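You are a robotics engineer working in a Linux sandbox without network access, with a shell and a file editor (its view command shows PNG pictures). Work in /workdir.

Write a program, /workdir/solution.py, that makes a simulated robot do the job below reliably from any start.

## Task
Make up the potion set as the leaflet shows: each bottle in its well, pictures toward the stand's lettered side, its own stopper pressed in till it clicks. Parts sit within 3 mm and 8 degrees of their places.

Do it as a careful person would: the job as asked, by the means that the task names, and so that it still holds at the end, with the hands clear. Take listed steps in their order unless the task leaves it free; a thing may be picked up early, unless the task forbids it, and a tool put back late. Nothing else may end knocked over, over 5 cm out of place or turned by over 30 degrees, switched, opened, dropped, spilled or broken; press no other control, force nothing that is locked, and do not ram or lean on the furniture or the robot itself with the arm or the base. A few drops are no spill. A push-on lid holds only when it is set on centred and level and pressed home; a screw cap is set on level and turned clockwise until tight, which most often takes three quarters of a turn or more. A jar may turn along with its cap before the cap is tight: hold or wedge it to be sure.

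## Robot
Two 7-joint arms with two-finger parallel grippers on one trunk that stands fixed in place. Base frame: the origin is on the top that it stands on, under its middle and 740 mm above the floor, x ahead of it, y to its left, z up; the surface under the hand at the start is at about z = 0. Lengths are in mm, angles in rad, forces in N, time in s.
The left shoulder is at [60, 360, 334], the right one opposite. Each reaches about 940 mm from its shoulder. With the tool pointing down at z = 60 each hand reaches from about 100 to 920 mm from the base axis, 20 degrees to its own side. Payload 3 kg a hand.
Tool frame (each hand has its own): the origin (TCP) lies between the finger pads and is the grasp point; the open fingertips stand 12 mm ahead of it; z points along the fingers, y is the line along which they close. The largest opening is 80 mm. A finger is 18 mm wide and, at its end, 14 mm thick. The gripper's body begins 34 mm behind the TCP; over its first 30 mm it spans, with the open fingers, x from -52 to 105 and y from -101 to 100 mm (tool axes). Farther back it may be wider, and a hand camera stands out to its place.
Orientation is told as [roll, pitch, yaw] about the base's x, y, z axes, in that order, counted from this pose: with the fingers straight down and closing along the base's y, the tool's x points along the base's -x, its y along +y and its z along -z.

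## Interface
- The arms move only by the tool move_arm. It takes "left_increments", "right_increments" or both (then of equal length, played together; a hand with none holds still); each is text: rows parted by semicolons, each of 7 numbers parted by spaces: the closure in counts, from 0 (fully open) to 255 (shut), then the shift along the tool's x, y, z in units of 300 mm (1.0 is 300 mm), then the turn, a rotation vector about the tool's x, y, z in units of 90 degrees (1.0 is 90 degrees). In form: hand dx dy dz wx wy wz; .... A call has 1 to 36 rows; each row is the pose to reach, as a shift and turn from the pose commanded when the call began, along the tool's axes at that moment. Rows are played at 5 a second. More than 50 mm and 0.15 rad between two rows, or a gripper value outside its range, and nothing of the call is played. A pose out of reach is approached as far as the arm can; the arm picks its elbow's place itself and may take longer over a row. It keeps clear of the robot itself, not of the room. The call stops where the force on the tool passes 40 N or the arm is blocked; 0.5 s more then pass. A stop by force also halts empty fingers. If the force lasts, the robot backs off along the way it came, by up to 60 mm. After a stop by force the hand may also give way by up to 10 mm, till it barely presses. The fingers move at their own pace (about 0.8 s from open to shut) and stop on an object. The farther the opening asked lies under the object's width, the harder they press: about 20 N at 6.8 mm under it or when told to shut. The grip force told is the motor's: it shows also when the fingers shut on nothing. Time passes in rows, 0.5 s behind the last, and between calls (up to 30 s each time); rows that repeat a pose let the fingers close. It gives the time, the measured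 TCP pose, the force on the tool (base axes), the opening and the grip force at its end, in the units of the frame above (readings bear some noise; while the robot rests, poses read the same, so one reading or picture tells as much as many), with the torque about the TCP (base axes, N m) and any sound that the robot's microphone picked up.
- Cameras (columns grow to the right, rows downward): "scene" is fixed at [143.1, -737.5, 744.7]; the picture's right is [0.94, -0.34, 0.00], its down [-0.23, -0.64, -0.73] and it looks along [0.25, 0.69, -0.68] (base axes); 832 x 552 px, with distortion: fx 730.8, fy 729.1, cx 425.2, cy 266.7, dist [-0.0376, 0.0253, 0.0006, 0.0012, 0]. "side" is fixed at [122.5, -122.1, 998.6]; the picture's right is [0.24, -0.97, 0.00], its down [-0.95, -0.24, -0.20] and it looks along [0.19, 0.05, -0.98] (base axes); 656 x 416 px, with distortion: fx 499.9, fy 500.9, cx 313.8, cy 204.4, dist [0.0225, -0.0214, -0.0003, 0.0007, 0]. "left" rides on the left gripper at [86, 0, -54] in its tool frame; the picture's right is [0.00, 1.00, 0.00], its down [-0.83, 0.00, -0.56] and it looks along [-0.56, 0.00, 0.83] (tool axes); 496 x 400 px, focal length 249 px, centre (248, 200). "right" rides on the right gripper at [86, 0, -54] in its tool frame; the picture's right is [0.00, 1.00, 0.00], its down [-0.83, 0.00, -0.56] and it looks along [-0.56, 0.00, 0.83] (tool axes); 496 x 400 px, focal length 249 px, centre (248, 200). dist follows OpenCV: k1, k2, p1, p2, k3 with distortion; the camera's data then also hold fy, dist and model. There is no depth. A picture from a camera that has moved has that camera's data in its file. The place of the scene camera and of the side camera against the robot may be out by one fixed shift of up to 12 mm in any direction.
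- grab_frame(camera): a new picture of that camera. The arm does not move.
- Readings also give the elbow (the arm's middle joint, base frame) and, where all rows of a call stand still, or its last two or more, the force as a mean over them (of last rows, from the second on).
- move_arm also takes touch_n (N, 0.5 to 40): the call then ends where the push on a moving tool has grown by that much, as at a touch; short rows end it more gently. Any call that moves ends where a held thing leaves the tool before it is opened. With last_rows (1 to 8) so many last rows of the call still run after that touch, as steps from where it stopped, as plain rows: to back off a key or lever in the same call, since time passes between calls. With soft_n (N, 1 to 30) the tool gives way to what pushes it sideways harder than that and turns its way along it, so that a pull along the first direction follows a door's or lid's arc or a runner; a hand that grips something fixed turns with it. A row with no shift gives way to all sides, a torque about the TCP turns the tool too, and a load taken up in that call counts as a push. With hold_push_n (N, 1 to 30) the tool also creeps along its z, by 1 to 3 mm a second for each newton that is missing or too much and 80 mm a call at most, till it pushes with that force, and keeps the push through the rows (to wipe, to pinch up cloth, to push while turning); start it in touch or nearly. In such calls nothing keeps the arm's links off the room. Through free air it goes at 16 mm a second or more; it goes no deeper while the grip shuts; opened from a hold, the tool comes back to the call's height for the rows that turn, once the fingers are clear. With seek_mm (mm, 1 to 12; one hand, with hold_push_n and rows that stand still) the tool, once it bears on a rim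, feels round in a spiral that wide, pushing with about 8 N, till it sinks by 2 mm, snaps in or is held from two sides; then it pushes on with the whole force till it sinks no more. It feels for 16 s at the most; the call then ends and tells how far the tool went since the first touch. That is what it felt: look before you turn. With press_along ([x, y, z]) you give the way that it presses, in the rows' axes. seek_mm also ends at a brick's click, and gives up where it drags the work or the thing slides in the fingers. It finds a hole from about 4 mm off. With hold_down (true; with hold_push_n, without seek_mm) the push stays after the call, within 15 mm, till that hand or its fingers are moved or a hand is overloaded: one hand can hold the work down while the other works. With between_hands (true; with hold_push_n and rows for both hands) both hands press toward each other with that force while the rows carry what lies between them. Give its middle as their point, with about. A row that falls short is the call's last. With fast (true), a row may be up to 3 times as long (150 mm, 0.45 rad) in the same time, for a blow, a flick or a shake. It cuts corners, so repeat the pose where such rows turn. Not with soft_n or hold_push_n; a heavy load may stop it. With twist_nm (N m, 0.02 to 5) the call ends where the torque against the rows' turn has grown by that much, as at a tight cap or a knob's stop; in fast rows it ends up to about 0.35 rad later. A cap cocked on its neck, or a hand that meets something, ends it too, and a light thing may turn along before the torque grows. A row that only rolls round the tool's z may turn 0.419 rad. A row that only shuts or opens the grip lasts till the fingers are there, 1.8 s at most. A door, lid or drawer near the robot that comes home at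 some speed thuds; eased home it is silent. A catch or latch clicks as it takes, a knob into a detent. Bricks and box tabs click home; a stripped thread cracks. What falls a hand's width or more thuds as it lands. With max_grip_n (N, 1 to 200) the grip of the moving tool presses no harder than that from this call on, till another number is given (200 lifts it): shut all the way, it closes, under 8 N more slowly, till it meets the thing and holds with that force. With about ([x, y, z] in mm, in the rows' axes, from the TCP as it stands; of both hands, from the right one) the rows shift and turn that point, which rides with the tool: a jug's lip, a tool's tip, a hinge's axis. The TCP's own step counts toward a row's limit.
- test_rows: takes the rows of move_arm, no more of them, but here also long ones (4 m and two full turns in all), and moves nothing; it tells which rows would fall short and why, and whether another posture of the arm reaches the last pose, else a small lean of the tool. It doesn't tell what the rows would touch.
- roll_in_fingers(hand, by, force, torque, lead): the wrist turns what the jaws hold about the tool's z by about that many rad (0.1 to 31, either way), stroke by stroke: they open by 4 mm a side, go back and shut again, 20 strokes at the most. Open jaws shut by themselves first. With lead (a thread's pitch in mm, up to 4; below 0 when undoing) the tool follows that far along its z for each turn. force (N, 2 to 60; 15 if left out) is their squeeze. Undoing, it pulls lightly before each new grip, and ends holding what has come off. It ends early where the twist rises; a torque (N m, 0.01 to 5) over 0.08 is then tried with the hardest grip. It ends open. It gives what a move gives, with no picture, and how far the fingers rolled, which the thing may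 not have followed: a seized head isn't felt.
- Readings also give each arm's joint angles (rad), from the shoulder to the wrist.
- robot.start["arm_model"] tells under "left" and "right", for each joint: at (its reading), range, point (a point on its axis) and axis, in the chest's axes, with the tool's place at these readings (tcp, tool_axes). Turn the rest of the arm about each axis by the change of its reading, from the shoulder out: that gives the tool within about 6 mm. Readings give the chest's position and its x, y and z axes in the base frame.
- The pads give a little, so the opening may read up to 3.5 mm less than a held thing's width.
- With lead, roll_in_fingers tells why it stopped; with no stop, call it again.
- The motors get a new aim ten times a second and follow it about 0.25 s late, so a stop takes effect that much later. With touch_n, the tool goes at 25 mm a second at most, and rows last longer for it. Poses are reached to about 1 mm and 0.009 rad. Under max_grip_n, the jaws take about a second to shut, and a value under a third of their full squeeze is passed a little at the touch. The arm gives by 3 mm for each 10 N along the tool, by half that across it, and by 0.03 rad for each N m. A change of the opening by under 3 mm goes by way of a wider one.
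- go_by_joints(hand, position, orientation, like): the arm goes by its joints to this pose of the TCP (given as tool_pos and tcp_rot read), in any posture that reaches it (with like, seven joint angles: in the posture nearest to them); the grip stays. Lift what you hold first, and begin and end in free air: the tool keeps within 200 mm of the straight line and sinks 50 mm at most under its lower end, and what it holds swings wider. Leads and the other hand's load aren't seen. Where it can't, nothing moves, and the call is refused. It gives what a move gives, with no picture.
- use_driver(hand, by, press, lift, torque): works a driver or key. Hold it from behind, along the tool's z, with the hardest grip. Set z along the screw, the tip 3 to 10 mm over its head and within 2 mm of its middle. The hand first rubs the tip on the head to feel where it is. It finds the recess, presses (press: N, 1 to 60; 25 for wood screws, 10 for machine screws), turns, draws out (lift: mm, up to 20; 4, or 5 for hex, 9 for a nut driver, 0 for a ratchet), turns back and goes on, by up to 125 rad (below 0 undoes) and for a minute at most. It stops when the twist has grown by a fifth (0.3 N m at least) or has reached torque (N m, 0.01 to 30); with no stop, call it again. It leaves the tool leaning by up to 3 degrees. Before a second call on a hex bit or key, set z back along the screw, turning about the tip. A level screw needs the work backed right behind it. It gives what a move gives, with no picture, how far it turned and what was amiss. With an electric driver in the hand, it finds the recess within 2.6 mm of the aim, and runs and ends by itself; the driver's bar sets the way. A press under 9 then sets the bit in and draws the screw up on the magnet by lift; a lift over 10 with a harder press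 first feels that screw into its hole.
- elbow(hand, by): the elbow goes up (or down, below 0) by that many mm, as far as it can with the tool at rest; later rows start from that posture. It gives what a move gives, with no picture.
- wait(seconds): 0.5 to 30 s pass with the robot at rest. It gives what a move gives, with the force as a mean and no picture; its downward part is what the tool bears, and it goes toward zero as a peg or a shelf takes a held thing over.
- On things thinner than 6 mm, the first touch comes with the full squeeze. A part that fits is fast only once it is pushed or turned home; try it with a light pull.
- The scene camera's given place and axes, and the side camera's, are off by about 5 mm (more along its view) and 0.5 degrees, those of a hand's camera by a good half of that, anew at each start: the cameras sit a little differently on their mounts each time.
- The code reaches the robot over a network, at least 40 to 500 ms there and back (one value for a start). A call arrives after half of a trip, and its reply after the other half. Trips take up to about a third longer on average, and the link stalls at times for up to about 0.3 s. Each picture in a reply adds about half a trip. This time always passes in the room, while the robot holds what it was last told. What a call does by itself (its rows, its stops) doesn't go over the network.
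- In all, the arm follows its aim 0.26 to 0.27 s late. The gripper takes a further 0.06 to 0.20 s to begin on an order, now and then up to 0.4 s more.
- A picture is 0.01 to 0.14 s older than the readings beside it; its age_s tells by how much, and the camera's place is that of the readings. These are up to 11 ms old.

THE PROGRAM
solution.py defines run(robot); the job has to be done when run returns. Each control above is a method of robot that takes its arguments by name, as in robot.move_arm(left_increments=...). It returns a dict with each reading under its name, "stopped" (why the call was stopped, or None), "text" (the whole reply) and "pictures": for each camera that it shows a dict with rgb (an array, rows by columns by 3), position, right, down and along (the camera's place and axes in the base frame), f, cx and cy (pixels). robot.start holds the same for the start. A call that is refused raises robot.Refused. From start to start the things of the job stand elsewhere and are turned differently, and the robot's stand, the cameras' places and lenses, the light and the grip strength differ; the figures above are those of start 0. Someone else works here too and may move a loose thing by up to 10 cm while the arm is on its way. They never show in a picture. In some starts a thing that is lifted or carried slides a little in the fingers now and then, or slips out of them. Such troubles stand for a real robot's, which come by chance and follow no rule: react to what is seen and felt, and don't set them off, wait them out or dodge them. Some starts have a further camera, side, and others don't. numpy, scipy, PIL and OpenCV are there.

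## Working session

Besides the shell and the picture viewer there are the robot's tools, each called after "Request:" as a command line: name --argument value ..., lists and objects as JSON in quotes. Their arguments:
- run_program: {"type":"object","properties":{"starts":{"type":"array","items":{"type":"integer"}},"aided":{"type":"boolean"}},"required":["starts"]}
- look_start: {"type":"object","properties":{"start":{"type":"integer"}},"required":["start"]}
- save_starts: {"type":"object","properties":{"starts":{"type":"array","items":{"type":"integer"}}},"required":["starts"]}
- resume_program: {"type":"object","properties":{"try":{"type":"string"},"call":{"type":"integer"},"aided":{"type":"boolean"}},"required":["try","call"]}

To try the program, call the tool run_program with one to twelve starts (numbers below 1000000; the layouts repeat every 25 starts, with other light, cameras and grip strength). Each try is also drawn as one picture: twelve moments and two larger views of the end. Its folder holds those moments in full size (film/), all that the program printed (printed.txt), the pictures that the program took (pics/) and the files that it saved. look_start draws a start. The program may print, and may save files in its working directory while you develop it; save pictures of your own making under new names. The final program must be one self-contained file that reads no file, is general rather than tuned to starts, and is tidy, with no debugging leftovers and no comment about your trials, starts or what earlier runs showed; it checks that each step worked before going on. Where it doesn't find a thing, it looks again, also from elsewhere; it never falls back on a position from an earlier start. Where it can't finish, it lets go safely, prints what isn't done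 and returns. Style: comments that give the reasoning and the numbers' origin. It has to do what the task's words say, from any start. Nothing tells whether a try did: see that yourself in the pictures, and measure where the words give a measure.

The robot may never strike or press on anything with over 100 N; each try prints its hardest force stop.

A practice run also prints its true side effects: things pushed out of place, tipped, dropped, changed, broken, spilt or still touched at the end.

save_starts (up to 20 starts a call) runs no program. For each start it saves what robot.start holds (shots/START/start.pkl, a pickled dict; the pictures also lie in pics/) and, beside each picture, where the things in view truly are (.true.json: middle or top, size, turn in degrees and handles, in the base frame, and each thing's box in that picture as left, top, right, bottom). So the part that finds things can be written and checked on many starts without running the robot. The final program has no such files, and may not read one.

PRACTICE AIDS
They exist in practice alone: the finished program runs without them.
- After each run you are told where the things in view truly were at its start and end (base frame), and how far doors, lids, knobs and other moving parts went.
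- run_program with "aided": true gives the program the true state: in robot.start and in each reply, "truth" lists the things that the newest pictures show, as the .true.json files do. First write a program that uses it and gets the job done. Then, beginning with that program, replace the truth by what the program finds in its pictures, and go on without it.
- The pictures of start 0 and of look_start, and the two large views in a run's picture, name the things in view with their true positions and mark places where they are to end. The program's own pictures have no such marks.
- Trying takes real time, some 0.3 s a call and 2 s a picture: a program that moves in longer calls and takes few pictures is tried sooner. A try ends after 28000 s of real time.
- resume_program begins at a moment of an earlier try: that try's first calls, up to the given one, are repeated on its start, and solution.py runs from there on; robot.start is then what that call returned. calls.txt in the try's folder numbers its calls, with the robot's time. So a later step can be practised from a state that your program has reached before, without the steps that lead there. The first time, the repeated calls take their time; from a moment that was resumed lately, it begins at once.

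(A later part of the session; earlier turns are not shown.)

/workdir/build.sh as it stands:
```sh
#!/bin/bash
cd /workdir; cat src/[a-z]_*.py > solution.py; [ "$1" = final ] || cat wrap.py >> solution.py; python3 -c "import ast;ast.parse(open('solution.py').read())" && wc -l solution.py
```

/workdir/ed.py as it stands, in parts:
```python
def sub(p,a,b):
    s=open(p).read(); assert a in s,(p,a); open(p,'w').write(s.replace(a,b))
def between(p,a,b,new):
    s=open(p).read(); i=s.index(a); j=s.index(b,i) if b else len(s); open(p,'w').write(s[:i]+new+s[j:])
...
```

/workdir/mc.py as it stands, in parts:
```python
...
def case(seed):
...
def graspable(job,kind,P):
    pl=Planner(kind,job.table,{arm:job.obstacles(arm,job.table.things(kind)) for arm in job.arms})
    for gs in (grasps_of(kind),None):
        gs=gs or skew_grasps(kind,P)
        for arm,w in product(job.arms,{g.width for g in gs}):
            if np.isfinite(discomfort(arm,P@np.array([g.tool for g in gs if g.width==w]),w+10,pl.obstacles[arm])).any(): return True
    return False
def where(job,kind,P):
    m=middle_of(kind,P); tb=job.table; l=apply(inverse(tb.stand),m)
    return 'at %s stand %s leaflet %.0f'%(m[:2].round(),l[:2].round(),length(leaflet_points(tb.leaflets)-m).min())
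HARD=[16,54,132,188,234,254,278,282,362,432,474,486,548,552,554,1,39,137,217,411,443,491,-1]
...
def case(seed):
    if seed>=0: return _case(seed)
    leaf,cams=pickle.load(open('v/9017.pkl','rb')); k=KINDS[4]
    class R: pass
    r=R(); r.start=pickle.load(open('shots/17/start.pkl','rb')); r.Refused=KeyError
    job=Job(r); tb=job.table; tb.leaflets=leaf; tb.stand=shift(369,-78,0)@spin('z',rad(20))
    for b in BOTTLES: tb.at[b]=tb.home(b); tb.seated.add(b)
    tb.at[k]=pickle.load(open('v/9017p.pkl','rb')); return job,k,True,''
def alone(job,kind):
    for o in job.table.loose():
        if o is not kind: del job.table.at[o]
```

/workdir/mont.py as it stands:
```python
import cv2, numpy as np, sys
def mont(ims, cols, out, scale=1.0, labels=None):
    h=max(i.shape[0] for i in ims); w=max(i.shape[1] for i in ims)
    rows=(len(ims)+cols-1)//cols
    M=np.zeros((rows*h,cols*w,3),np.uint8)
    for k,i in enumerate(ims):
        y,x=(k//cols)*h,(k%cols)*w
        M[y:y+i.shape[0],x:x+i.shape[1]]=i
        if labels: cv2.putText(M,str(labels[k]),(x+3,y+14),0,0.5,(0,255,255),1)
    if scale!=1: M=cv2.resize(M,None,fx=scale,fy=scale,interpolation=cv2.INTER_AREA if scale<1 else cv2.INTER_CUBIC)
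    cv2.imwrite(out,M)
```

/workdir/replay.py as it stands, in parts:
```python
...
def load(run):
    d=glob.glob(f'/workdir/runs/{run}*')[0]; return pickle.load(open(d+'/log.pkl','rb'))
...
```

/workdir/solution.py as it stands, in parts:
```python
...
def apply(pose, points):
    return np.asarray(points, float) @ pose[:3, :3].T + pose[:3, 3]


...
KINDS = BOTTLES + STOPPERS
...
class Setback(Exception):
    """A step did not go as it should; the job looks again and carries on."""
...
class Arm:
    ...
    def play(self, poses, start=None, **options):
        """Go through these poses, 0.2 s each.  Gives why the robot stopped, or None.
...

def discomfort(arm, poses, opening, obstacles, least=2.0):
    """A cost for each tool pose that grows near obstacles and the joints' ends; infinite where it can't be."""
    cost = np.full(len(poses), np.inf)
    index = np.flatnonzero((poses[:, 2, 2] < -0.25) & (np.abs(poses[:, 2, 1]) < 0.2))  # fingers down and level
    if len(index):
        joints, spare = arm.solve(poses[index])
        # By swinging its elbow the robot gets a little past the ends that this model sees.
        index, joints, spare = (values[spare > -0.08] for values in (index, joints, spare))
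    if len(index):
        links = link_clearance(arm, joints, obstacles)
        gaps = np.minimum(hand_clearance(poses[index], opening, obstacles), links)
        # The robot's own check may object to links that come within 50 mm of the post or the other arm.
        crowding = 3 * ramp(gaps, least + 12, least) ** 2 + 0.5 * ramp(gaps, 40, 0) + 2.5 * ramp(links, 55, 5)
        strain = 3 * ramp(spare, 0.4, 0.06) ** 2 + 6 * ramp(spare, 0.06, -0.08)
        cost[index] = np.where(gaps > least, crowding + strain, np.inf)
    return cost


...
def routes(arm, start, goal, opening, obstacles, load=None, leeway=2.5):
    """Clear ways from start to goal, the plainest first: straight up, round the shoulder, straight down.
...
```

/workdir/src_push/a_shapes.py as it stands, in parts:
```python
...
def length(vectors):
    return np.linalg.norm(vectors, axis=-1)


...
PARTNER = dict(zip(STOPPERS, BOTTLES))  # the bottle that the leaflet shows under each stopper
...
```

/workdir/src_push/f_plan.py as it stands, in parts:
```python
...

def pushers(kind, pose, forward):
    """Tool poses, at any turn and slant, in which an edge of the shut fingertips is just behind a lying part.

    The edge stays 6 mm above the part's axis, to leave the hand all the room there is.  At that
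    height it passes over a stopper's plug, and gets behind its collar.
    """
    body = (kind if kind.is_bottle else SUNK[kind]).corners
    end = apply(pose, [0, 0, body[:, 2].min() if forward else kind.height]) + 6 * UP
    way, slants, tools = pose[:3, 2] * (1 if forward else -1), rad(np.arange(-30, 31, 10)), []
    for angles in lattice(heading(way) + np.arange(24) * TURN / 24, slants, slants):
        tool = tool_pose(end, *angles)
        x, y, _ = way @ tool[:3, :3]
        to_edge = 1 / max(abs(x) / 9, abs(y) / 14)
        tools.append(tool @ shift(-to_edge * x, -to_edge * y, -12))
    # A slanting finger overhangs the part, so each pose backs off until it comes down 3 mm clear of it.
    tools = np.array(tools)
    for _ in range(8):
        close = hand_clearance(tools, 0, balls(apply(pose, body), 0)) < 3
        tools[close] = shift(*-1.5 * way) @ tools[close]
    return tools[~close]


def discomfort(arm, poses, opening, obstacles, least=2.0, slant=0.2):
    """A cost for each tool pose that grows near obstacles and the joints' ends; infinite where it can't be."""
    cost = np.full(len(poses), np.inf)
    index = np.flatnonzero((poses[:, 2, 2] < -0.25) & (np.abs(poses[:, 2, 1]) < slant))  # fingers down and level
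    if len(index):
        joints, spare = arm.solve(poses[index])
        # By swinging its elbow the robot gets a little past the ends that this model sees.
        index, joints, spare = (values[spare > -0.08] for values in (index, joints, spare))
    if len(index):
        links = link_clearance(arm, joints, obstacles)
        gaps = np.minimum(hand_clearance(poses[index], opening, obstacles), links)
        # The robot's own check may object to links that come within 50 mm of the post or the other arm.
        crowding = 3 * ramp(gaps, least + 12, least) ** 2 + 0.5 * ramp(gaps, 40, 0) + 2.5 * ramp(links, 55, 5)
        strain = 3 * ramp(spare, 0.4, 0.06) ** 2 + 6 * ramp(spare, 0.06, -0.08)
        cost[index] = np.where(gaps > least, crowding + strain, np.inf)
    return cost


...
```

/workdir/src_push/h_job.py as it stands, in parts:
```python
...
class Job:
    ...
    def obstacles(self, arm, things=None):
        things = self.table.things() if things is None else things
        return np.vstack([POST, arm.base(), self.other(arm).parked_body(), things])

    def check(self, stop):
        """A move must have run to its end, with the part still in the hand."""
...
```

View /workdir/runs/051_start9010/pics/345_right.png

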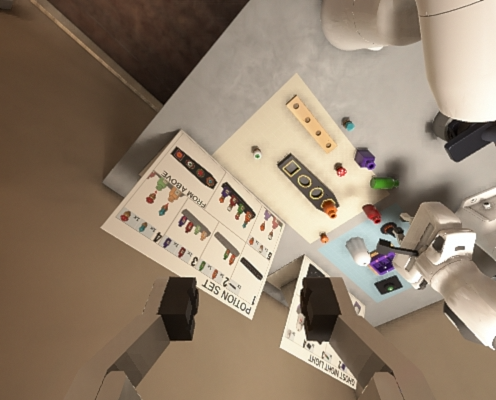

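```bash
cd /workdir && python3 - <<'E'
import pickle,glob
s=pickle.load(open(sorted(glob.glob('shots/*/start.pkl'))[0],'rb'))
print(s['arm_model']['left']['range'])
E
cat src_bak44/g_zchoose.py; cat mc.py; cat t112.py; cat res9017.py
```

```text
[[-2.86234, 2.86234], [-1.72788, 1.72788], [-2.86234, 2.86234], [0.10472, 3.03687], [-2.86234, 2.86234], [-0.57596, 3.12414], [-3.64774, 2.07694]]


# ----------------------------------------------------------- choosing a move

HOVER = 55.0  # the open fingers wait this far above a grasp, which is clear of the part's top
LIFT = 20.0   # a part is first raised this far, straight up


def depth_of(kind):
    """How deep a part goes into its well or neck."""
    return WELL_DEPTH if kind.is_bottle else PLUG_LENGTH


@dataclass(eq=False)
class Move:
    """One arm takes a part by one grasp and brings it to a goal."""
    cost: float
    arm: Arm
    grasp: Grasp
    goal: np.ndarray
    final: bool = False

    @property
    def opening(self):
        return self.grasp.width + 2 * FINGER_GAP

    def entry(self, kind):
        """How far above its goal the carried part comes to a halt."""
        return 14 + self.final * depth_of(kind)


class Planner:
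    """Weighs the ways to move one part, on the table as it is now.  obstacles has those of each arm."""

    def __init__(self, kind, table, obstacles):
        self.kind, self.table, self.obstacles = kind, table, obstacles
        self.pose = table.at[kind]
        self.known = {}  # many grasps and goals share their tool poses

    def effort(self, arm, poses, opening):
        """The cost of taking or giving in these poses; the way up from there may lead past a shoulder."""
        keys = [(arm, opening, row.tobytes()) for row in np.int32(np.round(poses[:, :3] * [50, 50, 50, 1]))]
        new = {key: pose for key, pose in zip(keys, poses) if key not in self.known}
        if new:
            poses, obstacles = np.array(list(new.values())), self.obstacles[arm]
            cost = discomfort(arm, poses, opening, obstacles)
            above = raised(poses[np.isfinite(cost)], HOVER + 40)
            cost[np.isfinite(cost)] += np.minimum(0.5 * discomfort(arm, above, opening, obstacles), 12)
            self.known.update(zip(new, cost))
        return np.array([self.known[key] for key in keys])

    def blindness(self, poses, goal):
        """How far the part's well or neck is hidden from the camera, when the tool is just above these poses."""
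        depth = depth_of(self.kind)
        beside = [rod(*apply(self.table.at[other], [(0, 0, 10), (0, 0, other.height - 5)]), 12)
                  for other in self.table.seated if other is not PARTNER.get(self.kind)]
        return hidden(raised(poses, depth + 9), goal[:3, 3] + depth * UP, np.vstack([POST] + beside))

    def moves(self, pose, goals, choice, final=False):
        """The ways to bring the part from this pose to one of the goals, by one of these grasps."""
        moves = []
        for arm, width in product(self.obstacles, {grasp.width for grasp in choice}):
            grasps = [grasp for grasp in choice if grasp.width == width]
            tools, opening = np.array([grasp.tool for grasp in grasps]), width + 2 * FINGER_GAP
            taking = self.effort(arm, pose @ tools, opening) + [grasp.cost for grasp in grasps]
            index = np.flatnonzero(np.isfinite(taking))
            if len(index):
                taking[index] += 10 * hidden(raised(pose, HOVER) @ tools[index], middle_of(self.kind, pose))
                ends = np.concatenate([goal @ tools[index] for goal in goals])
                costs = taking[index] + self.effort(arm, ends, opening).reshape(len(goals), -1)
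                if final:
                    costs += 4 * self.blindness(ends, goals[0]).reshape(costs.shape)
                # A short turn of the wrist under load is the safer one.
                costs += [[0.3 * length(turn_between(pose, goal))] for goal in goals]
                moves += [Move(costs[g, i], arm, grasps[index[i]], goals[g], final)
                          for g, i in np.argwhere(np.isfinite(costs))]
        return moves

    def relays(self, spot, goals):
        """Moves to a free spot, where the part stands or lies on its side, each with the cost of going on.

        So near the table the hand can pitch through some 60 degrees only.  A stopper that
        stands on its head is laid over that far, to any side, and sinks onto its cork by itself.
        """
        kind, pose, grasps = self.kind, self.pose, grasps_of(self.kind)
        tilt = 0 if tilt_of(pose) < 0.5 else max(kind.rests[0], tilt_of(pose) - rad(60))
        rolls = YAWS[::2] if tilt_of(pose) > rad(170) else [np.arctan2(pose[2, 1], -pose[2, 0]) if tilt else 0]
        rests, onward = [], {}
        for yaw in YAWS:
            settled = resting(kind, min(tilt, kind.rests[0]), yaw, rolls[0], spot)
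            cost = min([move.cost for move in self.moves(settled, goals[::1 + len(goals) // 13], grasps)] + [40])
            for roll in rolls:
                rests.append(resting(kind, tilt, yaw, roll, spot))
                onward[id(rests[-1])] = cost
        return [replace(move, cost=move.cost + 3 + onward[id(move.goal)])
                for move in self.moves(pose, rests, grasps + (skew_grasps(kind, pose) if tilt else []))]

    def prices(self, moves, at_work, failures):
        """The moves' costs, raised for a change of arms and for tool poses like those that have failed."""
        arms = np.array([move.arm.sign for move in moves])
        tools = np.array([move.grasp.tool for move in moves])
        ends = np.stack([self.pose @ tools, np.array([move.goal for move in moves]) @ tools], 1)
        prices = [move.cost for move in moves] + 1.5 * (arms != at_work.sign)
        for arm, failed in failures:
            unlike = (((ends - failed)[..., :3, :] / [0.6, 0.6, 0.6, 40]) ** 2).sum((2, 3))  # 1 at 25 degrees or 40 mm
            prices += (arms == arm.sign) * (0.2 + 6 * np.exp(-unlike).sum(1))
        return prices

    def choices(self, ready, at_work, failures):
        """Moves to try, the most promising first; failures may grow meanwhile.

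        They lead to the part's place if it is ready for that, else to a free
        spot; where those are hard or have failed, there are ways round.
        """
        kind, fallen = self.kind, tilt_of(self.pose) > 0.5
        spots, home = self.table.free_spots(kind), self.table.ahead(kind).home(kind)
        if not kind.is_bottle:
            goals = [home @ spin('z', turn) for turn in np.arange(0, TURN, rad(30 if kind.turns else 15))]
        elif ready:
            goals = [home]
        else:
            goals = [resting(kind, 0, yaw, 0, spot) for spot in spots for yaw in YAWS]
            spots = spots if fallen else []
        moves = self.moves(self.pose, goals, grasps_of(kind), ready) if ready or kind.is_bottle else []
        easy = 16 if fallen else 11  # standing a part up takes a grasp that leans far, and costs more in any case
        for _ in range(30):
            while spots and (not moves or self.prices(moves, at_work, failures).min() > easy):
                moves, easy = moves + self.relays(spots.pop(0), goals), 45
            if moves:
                yield moves.pop(self.prices(moves, at_work, failures).argmin())

    def carry(self, move):
        """A clear way from just above the part's place to just above its goal, with 2 mm to spare, or None."""
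        tool = move.grasp.tool
        start, goal = raised(self.pose @ tool, LIFT), raised(move.goal @ tool, move.entry(self.kind))
        load = apply(inverse(tool), self.kind.skin)
        return next(routes(move.arm, start, goal, move.grasp.width, self.obstacles[move.arm], load, 0.5), None)
"""fallen parts: roll from the carry path in a random direction until something stops them"""
exec(open('/workdir/st.py').read())
K={k.name:k for k in KINDS}
STATES=[f for f in sorted(glob.glob('runs/03[0-4]*/states.pkl'))]
def setup(f,kind):
    n=int(f.split('start')[1].split('/')[0]); sts=pickle.load(open(f,'rb'))
    st=[s for c,s in sorted(sts.items()) if len(s['seated'])==KINDS.index(kind) and kind.name in s['at']]
    if not st: return None
    st=st[0]
    class R: pass
    r=R(); r.start=pickle.load(open(f'shots/{n%25}/start.pkl','rb')); r.Refused=KeyError
    job=Job(r); tb=job.table
    tb.stand,tb.leaflets,tb.clutter=st['stand'],st['leaflets'],st['clutter']
    tb.at={K[k]:p for k,p in st['at'].items()}; tb.sure={K[k] for k in st['sure']}; tb.seated={K[k] for k in st['seated']}
    return job
def case(seed):
    rng=np.random.default_rng(seed); f=STATES[rng.integers(len(STATES))]; kind=KINDS[rng.integers(8)]
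    job=setup(f,kind)
    if job is None: return None
    tb=job.table; obs=np.vstack([tb.things(kind),POST]+[a.base() for a in job.arms]); obs[obs[:,3]==8,3]=3; obs=obs[obs[:,2]-obs[:,3]<45]
    def gap(P):
        s=apply(P,kind.skin); o=obs[length(obs[:,:2]-s.mean(0)[:2])-obs[:,3]<70]
        return (length(s[:,None]-o[:,:3])-o[:,3]).min() if len(o) else 50
    a,b=tb.at[kind][:2,3],tb.home(kind)[:2,3]
    for _ in range(50):
        p=a+(b-a)*rng.random()+rng.normal(0,20,2); yaw=rng.random()*TURN
        P=resting(kind,kind.rests[0],yaw,-kind.flats[0] if kind.flats else 0,p)
        l=apply(inverse(tb.stand)@P,kind.skin)
        if gap(P)>4 and not np.any((np.abs(l[:,0])<114)&(np.abs(l[:,1])<30)): break
    else: return None
    d=np.array([-np.sin(yaw),np.cos(yaw),0]); touched=False
    for _ in range(int(rng.exponential(25 if kind.flats else 70)/2)):
        Q=shift(*2*d)@P; l=apply(inverse(tb.stand)@Q,kind.skin)
        if gap(Q)<1 or np.any((np.abs(l[:,0])<114)&(np.abs(l[:,1])<28)): touched=True; break
        P=Q
    tb.at[kind]=P
    return job,kind,touched,f
def graspable(job,kind,P):
    pl=Planner(kind,job.table,{arm:job.obstacles(arm,job.table.things(kind)) for arm in job.arms})
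    for gs in (grasps_of(kind),None):
        gs=gs or skew_grasps(kind,P)
        for arm,w in product(job.arms,{g.width for g in gs}):
            if np.isfinite(discomfort(arm,P@np.array([g.tool for g in gs if g.width==w]),w+10,pl.obstacles[arm])).any(): return True
    return False
def where(job,kind,P):
    m=middle_of(kind,P); tb=job.table; l=apply(inverse(tb.stand),m)
    return 'at %s stand %s leaflet %.0f'%(m[:2].round(),l[:2].round(),length(leaflet_points(tb.leaflets)-m).min())
HARD=[16,54,132,188,234,254,278,282,362,432,474,486,548,552,554,1,39,137,217,411,443,491,-1]
_case=case
def case(seed):
    if seed>=0: return _case(seed)
    leaf,cams=pickle.load(open('v/9017.pkl','rb')); k=KINDS[4]
    class R: pass
    r=R(); r.start=pickle.load(open('shots/17/start.pkl','rb')); r.Refused=KeyError
    job=Job(r); tb=job.table; tb.leaflets=leaf; tb.stand=shift(369,-78,0)@spin('z',rad(20))
    for b in BOTTLES: tb.at[b]=tb.home(b); tb.seated.add(b)
    tb.at[k]=pickle.load(open('v/9017p.pkl','rb')); return job,k,True,''
def alone(job,kind):
    for o in job.table.loose():
        if o is not kind: del job.table.at[o]
exec(open('mc.py').read())
for seed in [-1,474,548,554,217,137][int(sys.argv[1])::2]:
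    job,kind,touched,f=case(seed); P=job.table.at[kind]; alone(job,kind); P0=P
    print(seed,kind.name,where(job,kind,P))
    for n in range(3):
        t0=time.time(); pl=Planner(kind,job.table,{arm:job.obstacles(arm,job.table.things(kind)) for arm in job.arms}); S=pl.shoves(P0)
        if not S: print('   none %.0fs'%(time.time()-t0)); break
        c,arm,a,b=S[0]; o=0; d=(b-a)[:3,3]; P=job.table.at[kind]=shift(*d-5*unit(d))@P; dt=time.time()-t0; g=graspable(job,kind,P)
        print('   %d options %.0fs cost %.1f'%(len(S),dt,c),arm.side,o,np.degrees(Rotation.from_matrix(a[:3,:3]*[-1,1,-1]).as_euler('xyz')).round(),d.round(),'->',where(job,kind,P),g,flush=True)
        if g: break

def _resume(robot):
    start = pickle.load(open('/workdir/shots/9017/start.pkl', 'rb'))
    leaflets, cams = pickle.load(open('/workdir/v/9017.pkl', 'rb'))
    robot.start = dict(start, **robot.start)
    job = Job(robot); tb = job.table; tb.stand, tb.leaflets = shift(369, -78, 0) @ spin('z', rad(20)), leaflets
    for a in job.arms:
        a.camera.mount, a.camera.grey = cams[a.side]; a.camera.calibrated = True; a.order = min(80, a.opening + 0.4)
    for o in KINDS[:4]: tb.at[o] = tb.home(o); tb.seated.add(o); tb.shown[o] = []
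    job.arm = min(job.arms, key=lambda a: a.pose[2, 3])
    job.attempts = dict.fromkeys(KINDS, 9)
    st = pickle.load(open('/workdir/runs/046_start9017/states.pkl', 'rb')); st = st[min(st)]
    for k in STOPPERS: tb.at[k] = st['at'][k.name]; tb.shown[k] = []
    tb.clutter = st['clutter']; job.lost, job.stuck = False, True
    for _ in range(3):
        if KINDS[4] not in tb.seated: job.attempt(KINDS[4])
    job.finish()
_enter(Job, 'push_out')
```

```bash
cd /workdir && nproc && cat st.py | head -20 && cat src/g_table.py
```

```text
2
"""state(run, call) -> table (saved state at or before that call), view(n)"""
exec(open('/workdir/replay.py').read())
class Run:
    def __init__(s,name):
        s.dir=glob.glob(f'/workdir/runs/{name}*')[0]; s.start,s.log=pickle.load(open(s.dir+'/log.pkl','rb')); s.states=pickle.load(open(s.dir+'/states.pkl','rb'))
        st=s.states[max(s.states)]; s.cams={h:Camera(nudge(c[0]) if c[0].ndim==1 else c[0],*c[1:]) for h,c in st['cams'].items()}
    def view(s,n):
        h=s.log[n-1][1]['camera']; p=s.log[n-1][2]['pictures'][h]
        w=([l[2][h+'_gripper_width'] for l in s.log[:n] if l[0]=='move_arm' and not isinstance(l[2],str)] or [80])[-1]
        v=View(s.cams[h],dict(p,rgb=cv2.imdecode(p['rgb'],1)),w); v.call=n; return v
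    def frames(s,a=1,b=None): return [n for n in range(a,min(b or 9999,len(s.log))+1) if s.log[n-1][0]=='grab_frame']
    def truth(s,n,kind,exact=False):
        for l in s.log[(n-1 if exact else 0):n][::-1]:
            for t in (l[2].get('truth') or [] if not isinstance(l[2],str) else []):
                if (kind_of(t['name']) is kind) if kind!='stand' else 'stand' in t['name']: return t
    def job(s,n):
        c=max(k for k in s.states if k<=n); st=s.states[c]
        class R: pass
        r=R(); r.start=dict(s.start); r.Refused=KeyError
        job=Job(r); tb=job.table; K={k.name:k for k in KINDS}


# ------------------------------------------------- what is known of the table

STAND_SKIN = lattice(np.linspace(-114, 114, 30), np.linspace(-30, 30, 9), [STAND_TOP - 1])


def least_likeness(kind):
    """The likeness that tells a part from its look-alikes; the white eyeball stands out least from the table."""
    return 0.26 if kind.colour == 'white' else 0.36


def middle_of(kind, pose):
    return apply(pose, [0, 0, kind.height / 2])


class Table:
    """Where everything was last seen."""

    def __init__(self):
        self.stand = None
        self.at = {}         # each part's pose
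        self.sure = set()    # the loose parts whose pose is beyond doubt
        self.shown = {}      # the pictures of each part since it last moved
        self.seated = set()  # the parts that are in their places
        self.mistaken = {kind: [] for kind in KINDS}  # where close pictures have not shown a part
        self.leaflets, self.clutter = [], np.zeros((0, 3))

    def home(self, kind):
        """The part's place in the finished set."""
        if kind.is_bottle:
            return self.stand @ WELLS[BOTTLES.index(kind)]
        return self.at[PARTNER[kind]] @ SEAT

    def loose(self):
        return [kind for kind in KINDS if kind in self.at and kind not in self.seated]

    def ahead(self, kind):
        """The table as it will be when this part's turn comes."""
        later = copy(self)
        later.at, later.seated = dict(self.at), set(self.seated)
        for earlier in KINDS[:KINDS.index(kind)]:
            if earlier not in later.seated:
                later.at[earlier] = later.home(earlier)
                later.seated.add(earlier)
        return later

    def move_stand(self, stand):
        """Take a new measure of the stand; what is seated goes along."""
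        for kind in self.seated:
            self.at[kind] = stand @ inverse(self.stand) @ self.at[kind]
        self.stand = stand

    def shape(self, kind):
        pose = self.at[kind]
        in_well = kind.is_bottle and length(pose[:3, 3] - self.home(kind)[:3, 3]) < 6
        return SUNK[kind] if in_well or kind in self.seated else kind

    def bodies(self, *without):
        return [body for kind, pose in self.at.items() if kind not in without
                for body in bodies_of(self.shape(kind), pose)]

    def things(self, *without):
        rows = [balls(leaflet_points(self.leaflets), 8), balls(self.clutter, 2)]
        rows += [balls(apply(pose, kind.skin), 1) for kind, pose in self.at.items() if kind not in without]
        return np.vstack(rows + ([] if self.stand is None else [balls(apply(self.stand, STAND_SKIN), 1)]))

    def follow_stand(self, views, hiders=()):
        """Measure the stand again by its gold lines.  Gives whether it is still there, or None if that doesn't show."""
        stand, agree, visible = fit_stand(views, self.stand, hiders=self.bodies() + list(hiders))
        if agree > max(8, 0.45 * visible):
            self.move_stand(stand)
            return True
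        return False if visible > 18 and agree < 0.25 * visible and not self.shows_set(views) else None

    def shows_set(self, views):
        """Bottles in their wells hide the gold lines, but vouch for the stand themselves."""
        for kind in self.seated.intersection(BOTTLES):
            masks = [view.free(in_front(view, self.bodies(kind), self.at[kind][:3, 3])) for view in views]
            if likeness(views, masks, SUNK[kind], self.at[kind]) > 0.5 * least_likeness(kind):
                return True
        return False

    def take_stand(self, views):
        """Find the stand, first where it was.  Gives whether it was found."""
        if self.stand is not None and self.follow_stand(views):
            return True
        stand = find_stand(views)
        if stand is not None:
            self.move_stand(stand)
        return stand is not None or self.shows_set(views)

    def take_parts(self, views):
        """Find every loose part anew, the most telling first: bottles before stoppers, and the white one last."""
        for top, under in PARTNER.items():
            if under in self.seated and top not in self.seated:
                pose, score = search_well(views, under, self.bodies(under), self.at[under])
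                if score < 0.5 * least_likeness(under) or tilt_of(pose) > 0.1:
                    self.seated.remove(under)
        before, self.at = self.at, {kind: self.at[kind] for kind in self.seated}
        for kind in sorted(KINDS, key=least_likeness, reverse=True):
            if kind not in self.seated:
                self.search(kind, views, before.get(kind))
                if kind in self.at and tilt_of(self.at[kind]) > 0.1:
                    self.sure.discard(kind)  # how a fallen part lies shows only from close by

    def search(self, kind, views, last, near=None):
        """Take the best match for a part, if there is any; a poor one still tells where to look."""
        def within(places):
            untried = [length(places - place[:2]) > 30 for place in self.mistaken[kind][-3:] if near is None]
            return np.all([before_leaflets(self.leaflets, places)] + untried, 0)

        pose, score = search_part(views, kind, self.bodies(kind), near, within, last)
        if near is not None:
            # With more freedom a fit always gets a little better, so it has to be clearly better.
            propped, propped_score = search_propped(views, kind, self.bodies(kind), near)
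            if propped_score > 1.15 * score:
                pose, score = propped, propped_score
        if kind.is_bottle:
            sunk_pose, sunk_score = search_well(views, kind, self.bodies(kind), self.home(kind))
            if sunk_score > 0.9 * score:
                pose, score = sunk_pose, sunk_score
        self.at.pop(kind, None)
        self.sure.discard(kind)
        if score > 0.4 * least_likeness(kind):
            self.at[kind], self.shown[kind] = pose, list(views)
        if score > least_likeness(kind):
            self.sure.add(kind)
        if kind in self.sure or (kind not in self.at and near is None):  # with no other place left, all count again
            self.mistaken[kind].clear()

    def matches(self, kind, view, pose, support):
        """A good half of the outline is proof enough; in the hand's shadow the colours may be too dark to tell."""
        mask = view.free(in_front(view, self.bodies(kind), pose[:3, 3]))
        return support > 0.55 or (support > 0.2 and likeness([view], [mask], self.shape(kind), pose)
                                  > 0.5 * least_likeness(kind))

    def follow(self, kind, view):
        """Measure a part again from close by.  Gives whether it is still where it was."""
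        pose, support = refit([view], self.shape(kind), self.at[kind], self.bodies(kind))
        if not self.matches(kind, view, pose, support):
            return False
        self.at[kind] = pose
        self.shown[kind].append(view)
        return True

    def sits(self, kind, view):
        """Whether the picture shows a seated bottle upright and at its full depth."""
        about = frame(origin=self.at[kind][:3, 3])
        pose, support = fit_part([view], SUNK[kind], self.at[kind], (0.8, 0.8, 3, 0.01, 0.01, 1e-6), about,
                                 (4, 2, 1), self.bodies(kind))
        return self.matches(kind, view, pose, support) and pose[2, 3] - self.at[kind][2, 3] < 5

    def label(self, kind):
        """The turn that brings a bottle's picture to -y (None while in doubt), and each turn with its odds."""
        turns, evidence, seen = label_evidence(self.shown[kind], kind, self.at[kind], self.bodies(kind))
        best = evidence.argmax()
        # A side seen at a glancing angle mirrors the table, so it has to show the picture all the more clearly.
        sure = evidence[best] > 0.4 * max(seen[best], 0.9) and (bool(kind.flats) or seen[best] > 0.9)
        # A picture that is on none of the other sides is on this one.
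        sure |= bool(kind.flats) and np.sort(evidence)[-2] < -0.4 and evidence[best] > -0.05
        return turns[best] if sure else None, turns, np.exp(3 * np.clip(evidence, -1, 1))

    def bare_front(self, kind):
        """Whether the pictures clearly show the bottle's -y side, and no picture on it."""
        turns, evidence, seen = label_evidence(self.shown[kind], kind, self.at[kind], self.bodies(kind))
        front = np.abs(wrap(turns)).argmin()
        return seen[front] > 0.15 and evidence[front] < -0.6 * seen[front]

    def free_spots(self, kind):
        """Three places in the middle of the table, in easy reach of both arms, that are far from everything."""
        places, spots = lattice(np.arange(210, 451, 10), np.arange(-240, 141, 10)), []
        room = cKDTree(self.things(kind)[:, :2]).query(places)[0]
        worth = np.minimum(room, 100) - 0.03 * length(places - self.at[kind][:2, 3])
        for _ in range(3):
            spots.append(places[worth.argmax()])
            worth[length(places - spots[-1]) < 70] = -np.inf
        return spots
```

```bash
cd /workdir && head -8 replay.py && cat > t115.py <<'E'
exec(open('mc.py').read())
for seed in HARD[int(sys.argv[1])::2]:
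    job,kind,touched,f=case(seed); tb=job.table; P=tb.at[kind]; alone(job,kind)
    out=[seed,kind.name,where(job,kind,P)]
    g=graspable(job,kind,P); out.append(g)
    if not g:
        bs=sorted([b for b in tb.seated if b.is_bottle],key=lambda b:length((tb.at[b]-P)[:2,3]))
        for b in bs:
            d=length((tb.at[b]-P)[:2,3])
            if any(PARTNER.get(s) is b for s in tb.seated): out.append(f'{b.colour}:{d:.0f}:capped'); continue
            keep=tb.at.pop(b); g=graspable(job,kind,P); out.append(f'{b.colour}:{d:.0f}:{g}')
            if g: break
    print(*out,flush=True)
E
(OMP_NUM_THREADS=1 python3 t115.py 0 > v/a0.txt 2>&1 &  OMP_NUM_THREADS=1 python3 t115.py 1 > v/a1.txt 2>&1; wait); cat v/a0.txt v/a1.txt
```

```text
"""Re-run the job offline on a recorded try: python3 replay.py RUN [stop_at_call]; leaves `job`, `LOG`."""
import sys
exec(open('/workdir/dev.py').read())
def unpack(rep):
    rep=dict(rep); rep['pictures']={c:dict(p,rgb=cv2.imdecode(p['rgb'],1)) for c,p in rep['pictures'].items()}; return rep
def load(run):
    d=glob.glob(f'/workdir/runs/{run}*')[0]; return pickle.load(open(d+'/log.pkl','rb'))
class Stop(BaseException): pass
16 crystal stopper at [102.  -2.] stand [142. 284.] leaflet 410 True
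132 round bottle at [360.  -5.] stand [-31. -50.] leaflet 209 True
234 eyeball stopper at [71.  7.] stand [ -67. -211.] leaflet 379 False green:222:capped orange:225:capped red:234:False purple:258:False
278 toadstool stopper at [69.  7.] stand [-254.  180.] leaflet 443 False orange:238:capped green:282:False red:329:False purple:379:False
362 round bottle at [ 412. -156.] stand [-6. 45.] leaflet 110 True
474 eyeball stopper at [413. -83.] stand [-80.  47.] leaflet 113 False orange:52:capped green:57:capped red:100:False purple:151:False
548 round bottle at [276. -61.] stand [-81.  47.] leaflet 238 False orange:57:False
554 pumpkin stopper at [ 527. -114.] stand [106.  59.] leaflet 42 False purple:84:False red:115:capped green:160:capped orange:212:capped
39 crystal stopper at [ 356. -106.] stand [-15.  41.] leaflet 199 True
217 eyeball stopper at [518. 142.] stand [-315.  139.] leaflet 31 False orange:276:capped green:327:capped red:379:False purple:433:False
443 six-sided bottle at [ 401. -252.] stand [-10. -49.] leaflet 122 True
-1 crystal stopper at [452. -91.] stand [ 73. -41.] leaflet 59 False purple:41:False red:80:False green:132:False orange:186:False
54 round bottle at [337.  43.] stand [-81. -62.] leaflet 224 True
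188 six-sided bottle at [ 393. -150.] stand [56. 49.] leaflet 191 True
254 square bottle at [ 365. -131.] stand [-16. -52.] leaflet 211 True
282 crystal stopper at [ 55. -40.] stand [ -34. -317.] leaflet 458 True
432 toadstool stopper at [ 191. -165.] stand [115.  68.] leaflet 280 True
486 eyeball stopper at [71.  8.] stand [136. 318.] leaflet 439 False purple:322:False red:333:False green:351:capped orange:379:capped
552 six-sided bottle at [123.  53.] stand [-122. -153.] leaflet 318 True
1 crystal stopper at [ 286. -118.] stand [ 21. -78.] leaflet 225 True
137 eyeball stopper at [447. -31.] stand [127. -10.] leaflet 80 False purple:49:True
411 six-sided bottle at [ 182. -136.] stand [-159.  120.] leaflet 324 True
491 eyeball stopper at [ 103. -281.] stand [-106.  158.] leaflet 427 True
```

```bash
cd /workdir && cat fall.sh; cat wrap.py; cat ed.py; cat res7013.py; cat dev.py | head -30
```

```text
#!/bin/bash
export OMP_NUM_THREADS=1 OPENBLAS_NUM_THREADS=1
python3 t84.py 0 $1 $2 & python3 t84.py 1 $1 $2; wait
python3 - $1 <<'PY'
import pickle,sys
o=sum((pickle.load(open(f'v/fall_{sys.argv[1]}_{i}.pkl','rb')) for i in (0,1)),[])
for mode in ('survey','find'):
    m=[x for x in o if x[2]==mode]; print(mode,len(m),'ok',sum(x[4]<8 for x in m),'near',sum(8<=x[4]<90 for x in m),'time %.1f'%(sum(x[6] for x in m)/len(m)))
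for x in sorted(o):
    if x[4]>=8: print('  ',*x[:6])
PY


# ===== development wrapper (not part of the final program) =====
import pickle, time, traceback, sys
np.set_printoptions(precision=2, suppress=True, linewidth=220)
_LOG, _TRACE = [], []
def _t(*a): _TRACE.append('[%d] ' % len(_LOG) + ' '.join(str(x) for x in a))
def _p(P): return '%s yaw %.1f tilt %.1f' % (P[:3, 3], np.degrees(heading(P[:, 0])), np.degrees(tilt_of(P))) if P is not None else None
class _Rec:
    def __init__(s, r): s.r, s.start, s.Refused = r, r.start, r.Refused
    def __getattr__(s, name):
        def call(**kw):
            try: rep = getattr(s.r, name)(**kw)
            except s.Refused as e:
                _LOG.append((name, kw, str(e))); _t('REFUSED', name, e); raise
            keep = dict(rep)
            keep['pictures'] = {c: dict(p, rgb=cv2.imencode('.png', np.asarray(p['rgb']))[1]) for c, p in rep.get('pictures', {}).items()}
            _LOG.append((name, kw, keep))
            if name == 'move_arm':
                h = [k for k in kw if 'incr' in k][0].split('_')[0]
                extra = [l for l in rep['text'].split('\n') if not l.startswith(('left_', 'right_', 'chest', 't:')) and 'joints allow' not in l]
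                _t('  move', h, kw[h + '_increments'].count(';') + 1, {k: v for k, v in kw.items() if 'incr' not in k}, 't', rep['t'], rep[h + '_tool_pos'], rep[h + '_tcp_rot'], 'F', rep[h + '_wrist_force'], 'w', rep[h + '_gripper_width'], rep[h + '_grip_force'], 'elb', round(rep[h + '_elbow'][2]), 'j3', rep[h + '_joint angles'][2], extra or '')
            elif name == 'go_by_joints': _t('  joints', np.array(kw['like']), rep[kw['hand'] + '_joint angles'], 't', rep['t'], rep['stopped'])
            elif name == 'test_rows' and 'fall short' in rep['text']: _t('  test', rep['text'][:300].replace('\n', ' '))
            return rep
        return call
def _spy(owner, name, show):
    old = owner[name] if isinstance(owner, dict) else getattr(owner, name)
    def new(*a, **k):
        r = old(*a, **k); m = show(r, *a, **k)
        if m: _t(name, m)
        return r
    owner.__setitem__(name, new) if isinstance(owner, dict) else setattr(owner, name, new)
def _enter(owner, name):
    old = getattr(owner, name)
    def new(s, *a, **k):
        _t('>>', name, *[getattr(x, 'name', getattr(x, 'side', '')) for x in a]); return old(s, *a, **k)
    setattr(owner, name, new)
_G = globals()
_spy(_G, 'fit_stand', lambda r, v, *a, **k: '%d views %s agree %d of %d' % (len(v), _p(r[0]), r[1], r[2]) if sys._getframe(2).f_code.co_name not in ('find_stand', '<listcomp>') else None)
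_spy(_G, 'search_part', lambda r, v, kind, *a, **k: '%s %s score %.2f' % (kind.name, _p(r[0]), r[1]))
_spy(_G, 'search_propped', lambda r, v, kind, *a, **k: '%s %s score %.2f' % (kind.name, _p(r[0]), r[1]))
_spy(_G, 'search_well', lambda r, v, kind, *a, **k: '%s %s score %.2f' % (kind.name, _p(r[0]), r[1]) if r[1] > 0.1 else None)
_spy(_G, 'fit_part', lambda r, v, kind, *a, **k: '%s %s%s support %.2f' % (kind.name, 'HELD ' if k.get('held') else '', _p(r[0]), r[1]) if len(v) < 2 and not k.get('held') else None)
_spy(_G, 'likeness', lambda r, v, *a: '%.2f' % r if sys._getframe(2).f_code.co_name not in ('search_part', '<genexpr>', '<listcomp>', 'best_of', 'climb', 'fit_held') else None)
_spy(_G, 'label_evidence', lambda r, v, kind, *a: '%s best %.0f ev %.2f seen %.2f %s' % (kind.name, np.degrees(r[0][r[1].argmax()]), r[1].max(), r[2][r[1].argmax()], (r[1], r[2]) if kind.flats else ''))
_spy(Job, 'approach', lambda r, s, kind, *a: '%s %s cost %.1f final %s width %s height %s lean %.0f goal %s' % (kind.name, r.arm.side, r.cost, r.final, r.grasp.width, round(r.grasp.tool[2, 3]), np.degrees(np.arcsin(r.grasp.tool[2, 0])), _p(r.goal)))
def _true(job, view):
    for t in _LOG[-1][2].get('truth') or []:
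        n = t['name'].split()
        if n[0] == job.load.name.split()[0] and n[-1] == job.load.name.split()[-1]:
            mid = apply(view.tool @ job.held, [0, 0, job.load.height / 2])
            return 'TRUE-belief mid(base) %s %s' % (np.array(t['centre']) - mid, {k: v for k, v in t.items() if k in ('yaw', 'tilt')})
    return ''
_spy(Job, 'in_hand', lambda r, s, view, *a: 'belief %s %s moved %.1f' % (_p(s.held), _true(s, view), r))
_spy(Job, 'inspect', lambda r, s, kind: '%s %s off %.1f' % (kind.name, _p(s.table.at[kind]), np.degrees(length(turn_between(s.table.at[kind], s.table.stand)))))
_spy(Arm, 'slide', lambda r, s, goal, *a, **k: 'to %s miss %s' % (goal[:3, 3], (s.pose[:3, 3] - goal[:3, 3])))
_spy(Arm, 'look', lambda r, s: '%s tool %s cam-reading %s' % (s.side, r.tool[:3, 3], r.tool[:3, 3] - s.pose[:3, 3]))
_spy(Job, 'has_swung', lambda r, *a: 'YES' if r else None)
for _n in ('survey', 'calibrate', 'find_label', 'take', 'place', 'find', 'back_off', 'inspect', 'set_down', 'press', 'insert'):
    if hasattr(Job, _n): _enter(Job, _n)
_oinit = Setback.__init__
def _sinit(s, *a): _oinit(s, *a); _t('SETBACK', *a)
Setback.__init__ = _sinit
_STATES = {}
_olook = Arm.look
def _look(s):
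    v = _olook(s); v.call = len(_LOG); return v
Arm.look = _look
_obring = Job.bring
def _bring(job, kind, *a, **kw):
    tb = job.table
    _STATES[len(_LOG)] = dict(stand=tb.stand, at={k.name: p for k, p in tb.at.items()}, sure=[k.name for k in tb.sure], seated=[k.name for k in tb.seated], leaflets=tb.leaflets, clutter=tb.clutter,
        cams={a.side: (a.camera.mount, a.camera.grey, a.camera.calibrated) for a in job.arms}, arm=job.arm.side, shown={k.name: [v.call for v in vs] for k, vs in tb.shown.items()})
    _t('== bring', kind.name, kw)
    return _obring(job, kind, *a, **kw)
Job.bring = _bring
def _resume(robot):
    import glob
    name, call = open('/workdir/resume.txt').read().split(); call = int(call)
    d = glob.glob('/workdir/runs/%s*' % name)[0]
    start, log = pickle.load(open(d + '/log.pkl', 'rb')); st = pickle.load(open(d + '/states.pkl', 'rb'))[call]
    _LOG.extend(log[:call]); now = robot.start; robot.start = dict(start, **now)
    job = Job(robot); tb = job.table; K = {k.name: k for k in KINDS}; A = {a.side: a for a in job.arms}
    for h, (m, g, c) in st['cams'].items():
        A[h].camera.mount, A[h].camera.grey, A[h].camera.calibrated = (nudge(m) if m.ndim == 1 else m), g, c; A[h].order = min(80, A[h].opening + 0.4)
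    def view(n):
        h = log[n - 1][1]['camera']; p = log[n - 1][2]['pictures'][h]
        w = [l[2][h + '_gripper_width'] for l in log[:n] if l[0] == 'move_arm' and not isinstance(l[2], str)][-1]
        v = View(A[h].camera, dict(p, rgb=cv2.imdecode(p['rgb'], 1)), w); v.call = n; return v
    V = {n: view(n) for n in set(sum(st['shown'].values(), []))}
    tb.stand, tb.leaflets, tb.clutter = st['stand'], st['leaflets'], st['clutter']
    tb.at = {K[n]: p for n, p in st['at'].items()}; tb.sure = {K[n] for n in st['sure']}; tb.seated = {K[n] for n in st['seated']}
    tb.shown = {K[n]: [V[c] for c in cs] for n, cs in st['shown'].items()}; job.arm = A[st['arm']]
    job.lost = False
    job.work(); job.finish()
_run = run
def run(robot):
    t0 = time.time()
    rec = _Rec(robot)
    try: (_resume if robot.start['t'] > 1 else _run)(rec)
    except Exception: print(traceback.format_exc()[-300:]); _t(traceback.format_exc())
    start = dict(rec.start, pictures={}); pickle.dump(_STATES, open('states.pkl', 'wb'))
    pickle.dump((start, _LOG), open('log.pkl', 'wb')); open('trace.txt', 'w').write('\n'.join(_TRACE) + '\n')
def sub(p,a,b):
    s=open(p).read(); assert a in s,(p,a); open(p,'w').write(s.replace(a,b))
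def between(p,a,b,new):
    s=open(p).read(); i=s.index(a); j=s.index(b,i) if b else len(s); open(p,'w').write(s[:i]+new+s[j:])
A,B,C,D,E,F,G,H,W=['/workdir/src/'+n+'.py' for n in 'a_shapes b_view c_parts d_room e_arm f_plan g_table h_job'.split()]+['/workdir/wrap.py']

def _resume(robot):
    start = pickle.load(open('/workdir/shots/7013/start.pkl', 'rb'))
    stand, leaflets, cams = pickle.load(open('/workdir/v/t7013.pkl', 'rb'))
    robot.start = dict(start, **robot.start)
    job = Job(robot); tb = job.table; tb.stand, tb.leaflets = stand, leaflets
    for a in job.arms:
        a.camera.mount, a.camera.grey, a.camera.calibrated = cams[a.side]; a.order = min(80, a.opening + 0.4)
    for o in KINDS[:6]: tb.at[o] = tb.home(o); tb.seated.add(o); tb.shown[o] = []
    job.arm = min(job.arms, key=lambda a: a.pose[2, 3])
    job.work(); job.finish()
import glob,pickle,time,os
for _f in sorted(glob.glob('/workdir/src/[a-z]_*.py')): exec(compile(open(_f).read(),_f,'exec'))
from mont import mont
np.set_printoptions(precision=2,suppress=True,linewidth=200)
def kind_of(n):
    for k in KINDS:
        if k.name.split()[0]==n.split()[0] and k.name.split()[-1]==n.split()[-1]: return k
def load8(run):
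    L=pickle.load(open(f'{run}/log.pkl','rb')); C={'left':Camera(),'right':Camera()}
    V=[(l[0],l[1],View(C[l[1]],l[2],l[3][l[1]+'_gripper_width'])) for l in L if l[1] in C]
    for h in C:
        vs=[v for t,c,v in V if c==h and t=='survey']
        if vs: balance(C[h],vs)
    T={}
    for l in L:
        for t in l[4] or []: T[t['name'] if t['name']!='leaflet' else 'leaflet%d'%(t['centre'][1]>100)]=t
    return C,V,T
def yaw_of(P): return np.degrees(heading(P[:,0]))
def calibrated8(run):
    f=f'v/cal_{os.path.basename(run)}.pkl'
    C,V,T=load8(run)
    if not os.path.exists(f):
        t=T['potion stand']; S=shift(*t['centre'][:2],0)@spin('z',rad(t['yaw']))
        for h in C:
            vs=[v for g,c,v in V if c==h and np.linalg.norm(v.pose[:3,3]-S[:3,3])<450]
            if vs: S=fit_stand(vs,S,(7,4,2,1.5),calibrate=C[h])[0]
        pickle.dump((S,{h:C[h].mount for h in C}),open(f,'wb'))
    S,M=pickle.load(open(f,'rb'))
    for h in C: C[h].mount=M[h]; C[h].calibrated=True
    return C,V,T,S
```

```bash
cd /workdir && cp src_bak44/g_zchoose.py src_bak44/h_job.py src/ && python3 - <<'E'
exec(open('ed.py').read())
between(F,'def pushers(','def discomfort(','')
sub(F,'least=2.0, slant=0.2):','least=2.0):')
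sub(F,'< slant))','< 0.2))')
E
diff -r src src_bak44; cat > stress.py <<'E'

_otravel, _DROP = Job.travel, {}
def _travel(job, goal, then=()):
    arm, kind = job.arm, job.load
    if not _DROP:
        rng = np.random.default_rng(int(abs(arm.robot.start['left_tool_pos'][0] * 10) + np.asarray(arm.robot.start['pictures']['left']['rgb']).sum()))
        _DROP.update({k: (rng.uniform(0.35, 0.95) if i < 4 else None) for k, i in zip(KINDS, rng.permutation(8))})
    if kind and _DROP[kind] and length((goal - arm.pose)[:2, 3]) > 60:
        way = next(routes(arm, arm.pose, goal, arm.opening, job.obstacles(arm), apply(job.held, kind.skin)), None)
        if way:
            share, _DROP[kind] = _DROP[kind], None
            gone = np.cumsum([length((b - a)[:2, 3]) for a, b in pairwise([arm.pose] + way)])
            n = max(2, int(np.searchsorted(gone, share * gone[-1])))
            job.check(arm.play(way[:n - 1]))
            arm.order = arm.opening + 12
            arm.play(way[n - 1:n + 1])
            job.load = None
            raise Setback(f'TEST let the {kind.name} go')
    return _otravel(job, goal, then)
Job.travel = _travel
E
./build.sh && cat stress.py >> solution.py
```

```text
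diff -r src/f_plan.py src_bak44/f_plan.py
6d5
< WIDEST = 80 - 2 * FINGER_GAP
57d55
<     Along the stand's side the pads may also be 6 mm off its axis, which is still well within their 18 mm.
60,62c58,59
<     yaws = heading(pose[:, 2]) + np.arange(24) * TURN / 24
<     for height, yaw, pitch, aside in lattice(heights, yaws, rad(np.arange(-30, 71, 10)), (-6, 0, 6)):
<         point = apply(pose, [0, 0, height]) + apply(spin('z', yaw), [aside, 0, 0])
---
>     for height, yaw, pitch in lattice(heights, np.arange(24) * TURN / 24, rad(np.arange(-30, 51, 10))):
>         point = apply(pose, [0, 0, height])
69c66
<         if np.ptp(y) < WIDEST + 1 and clears_hand(kind, tool):
---
>         if np.ptp(y) < 64 and clears_hand(kind, tool):
71,72c68,69
<             cost = 10 + 5 * skew + (pitch / 0.5) ** 2 + 4 * (height != kind.mark) + abs(aside)
<             grasps.append(Grasp(tool, min(WIDEST, 8 * np.ceil(np.ptp(y) / 8)), cost))
---
>             cost = 10 + 5 * skew + (pitch / 0.5) ** 2 + 4 * (height != kind.mark)
>             grasps.append(Grasp(tool, 8 * np.ceil(np.ptp(y) / 8), cost))
2315 solution.py
```

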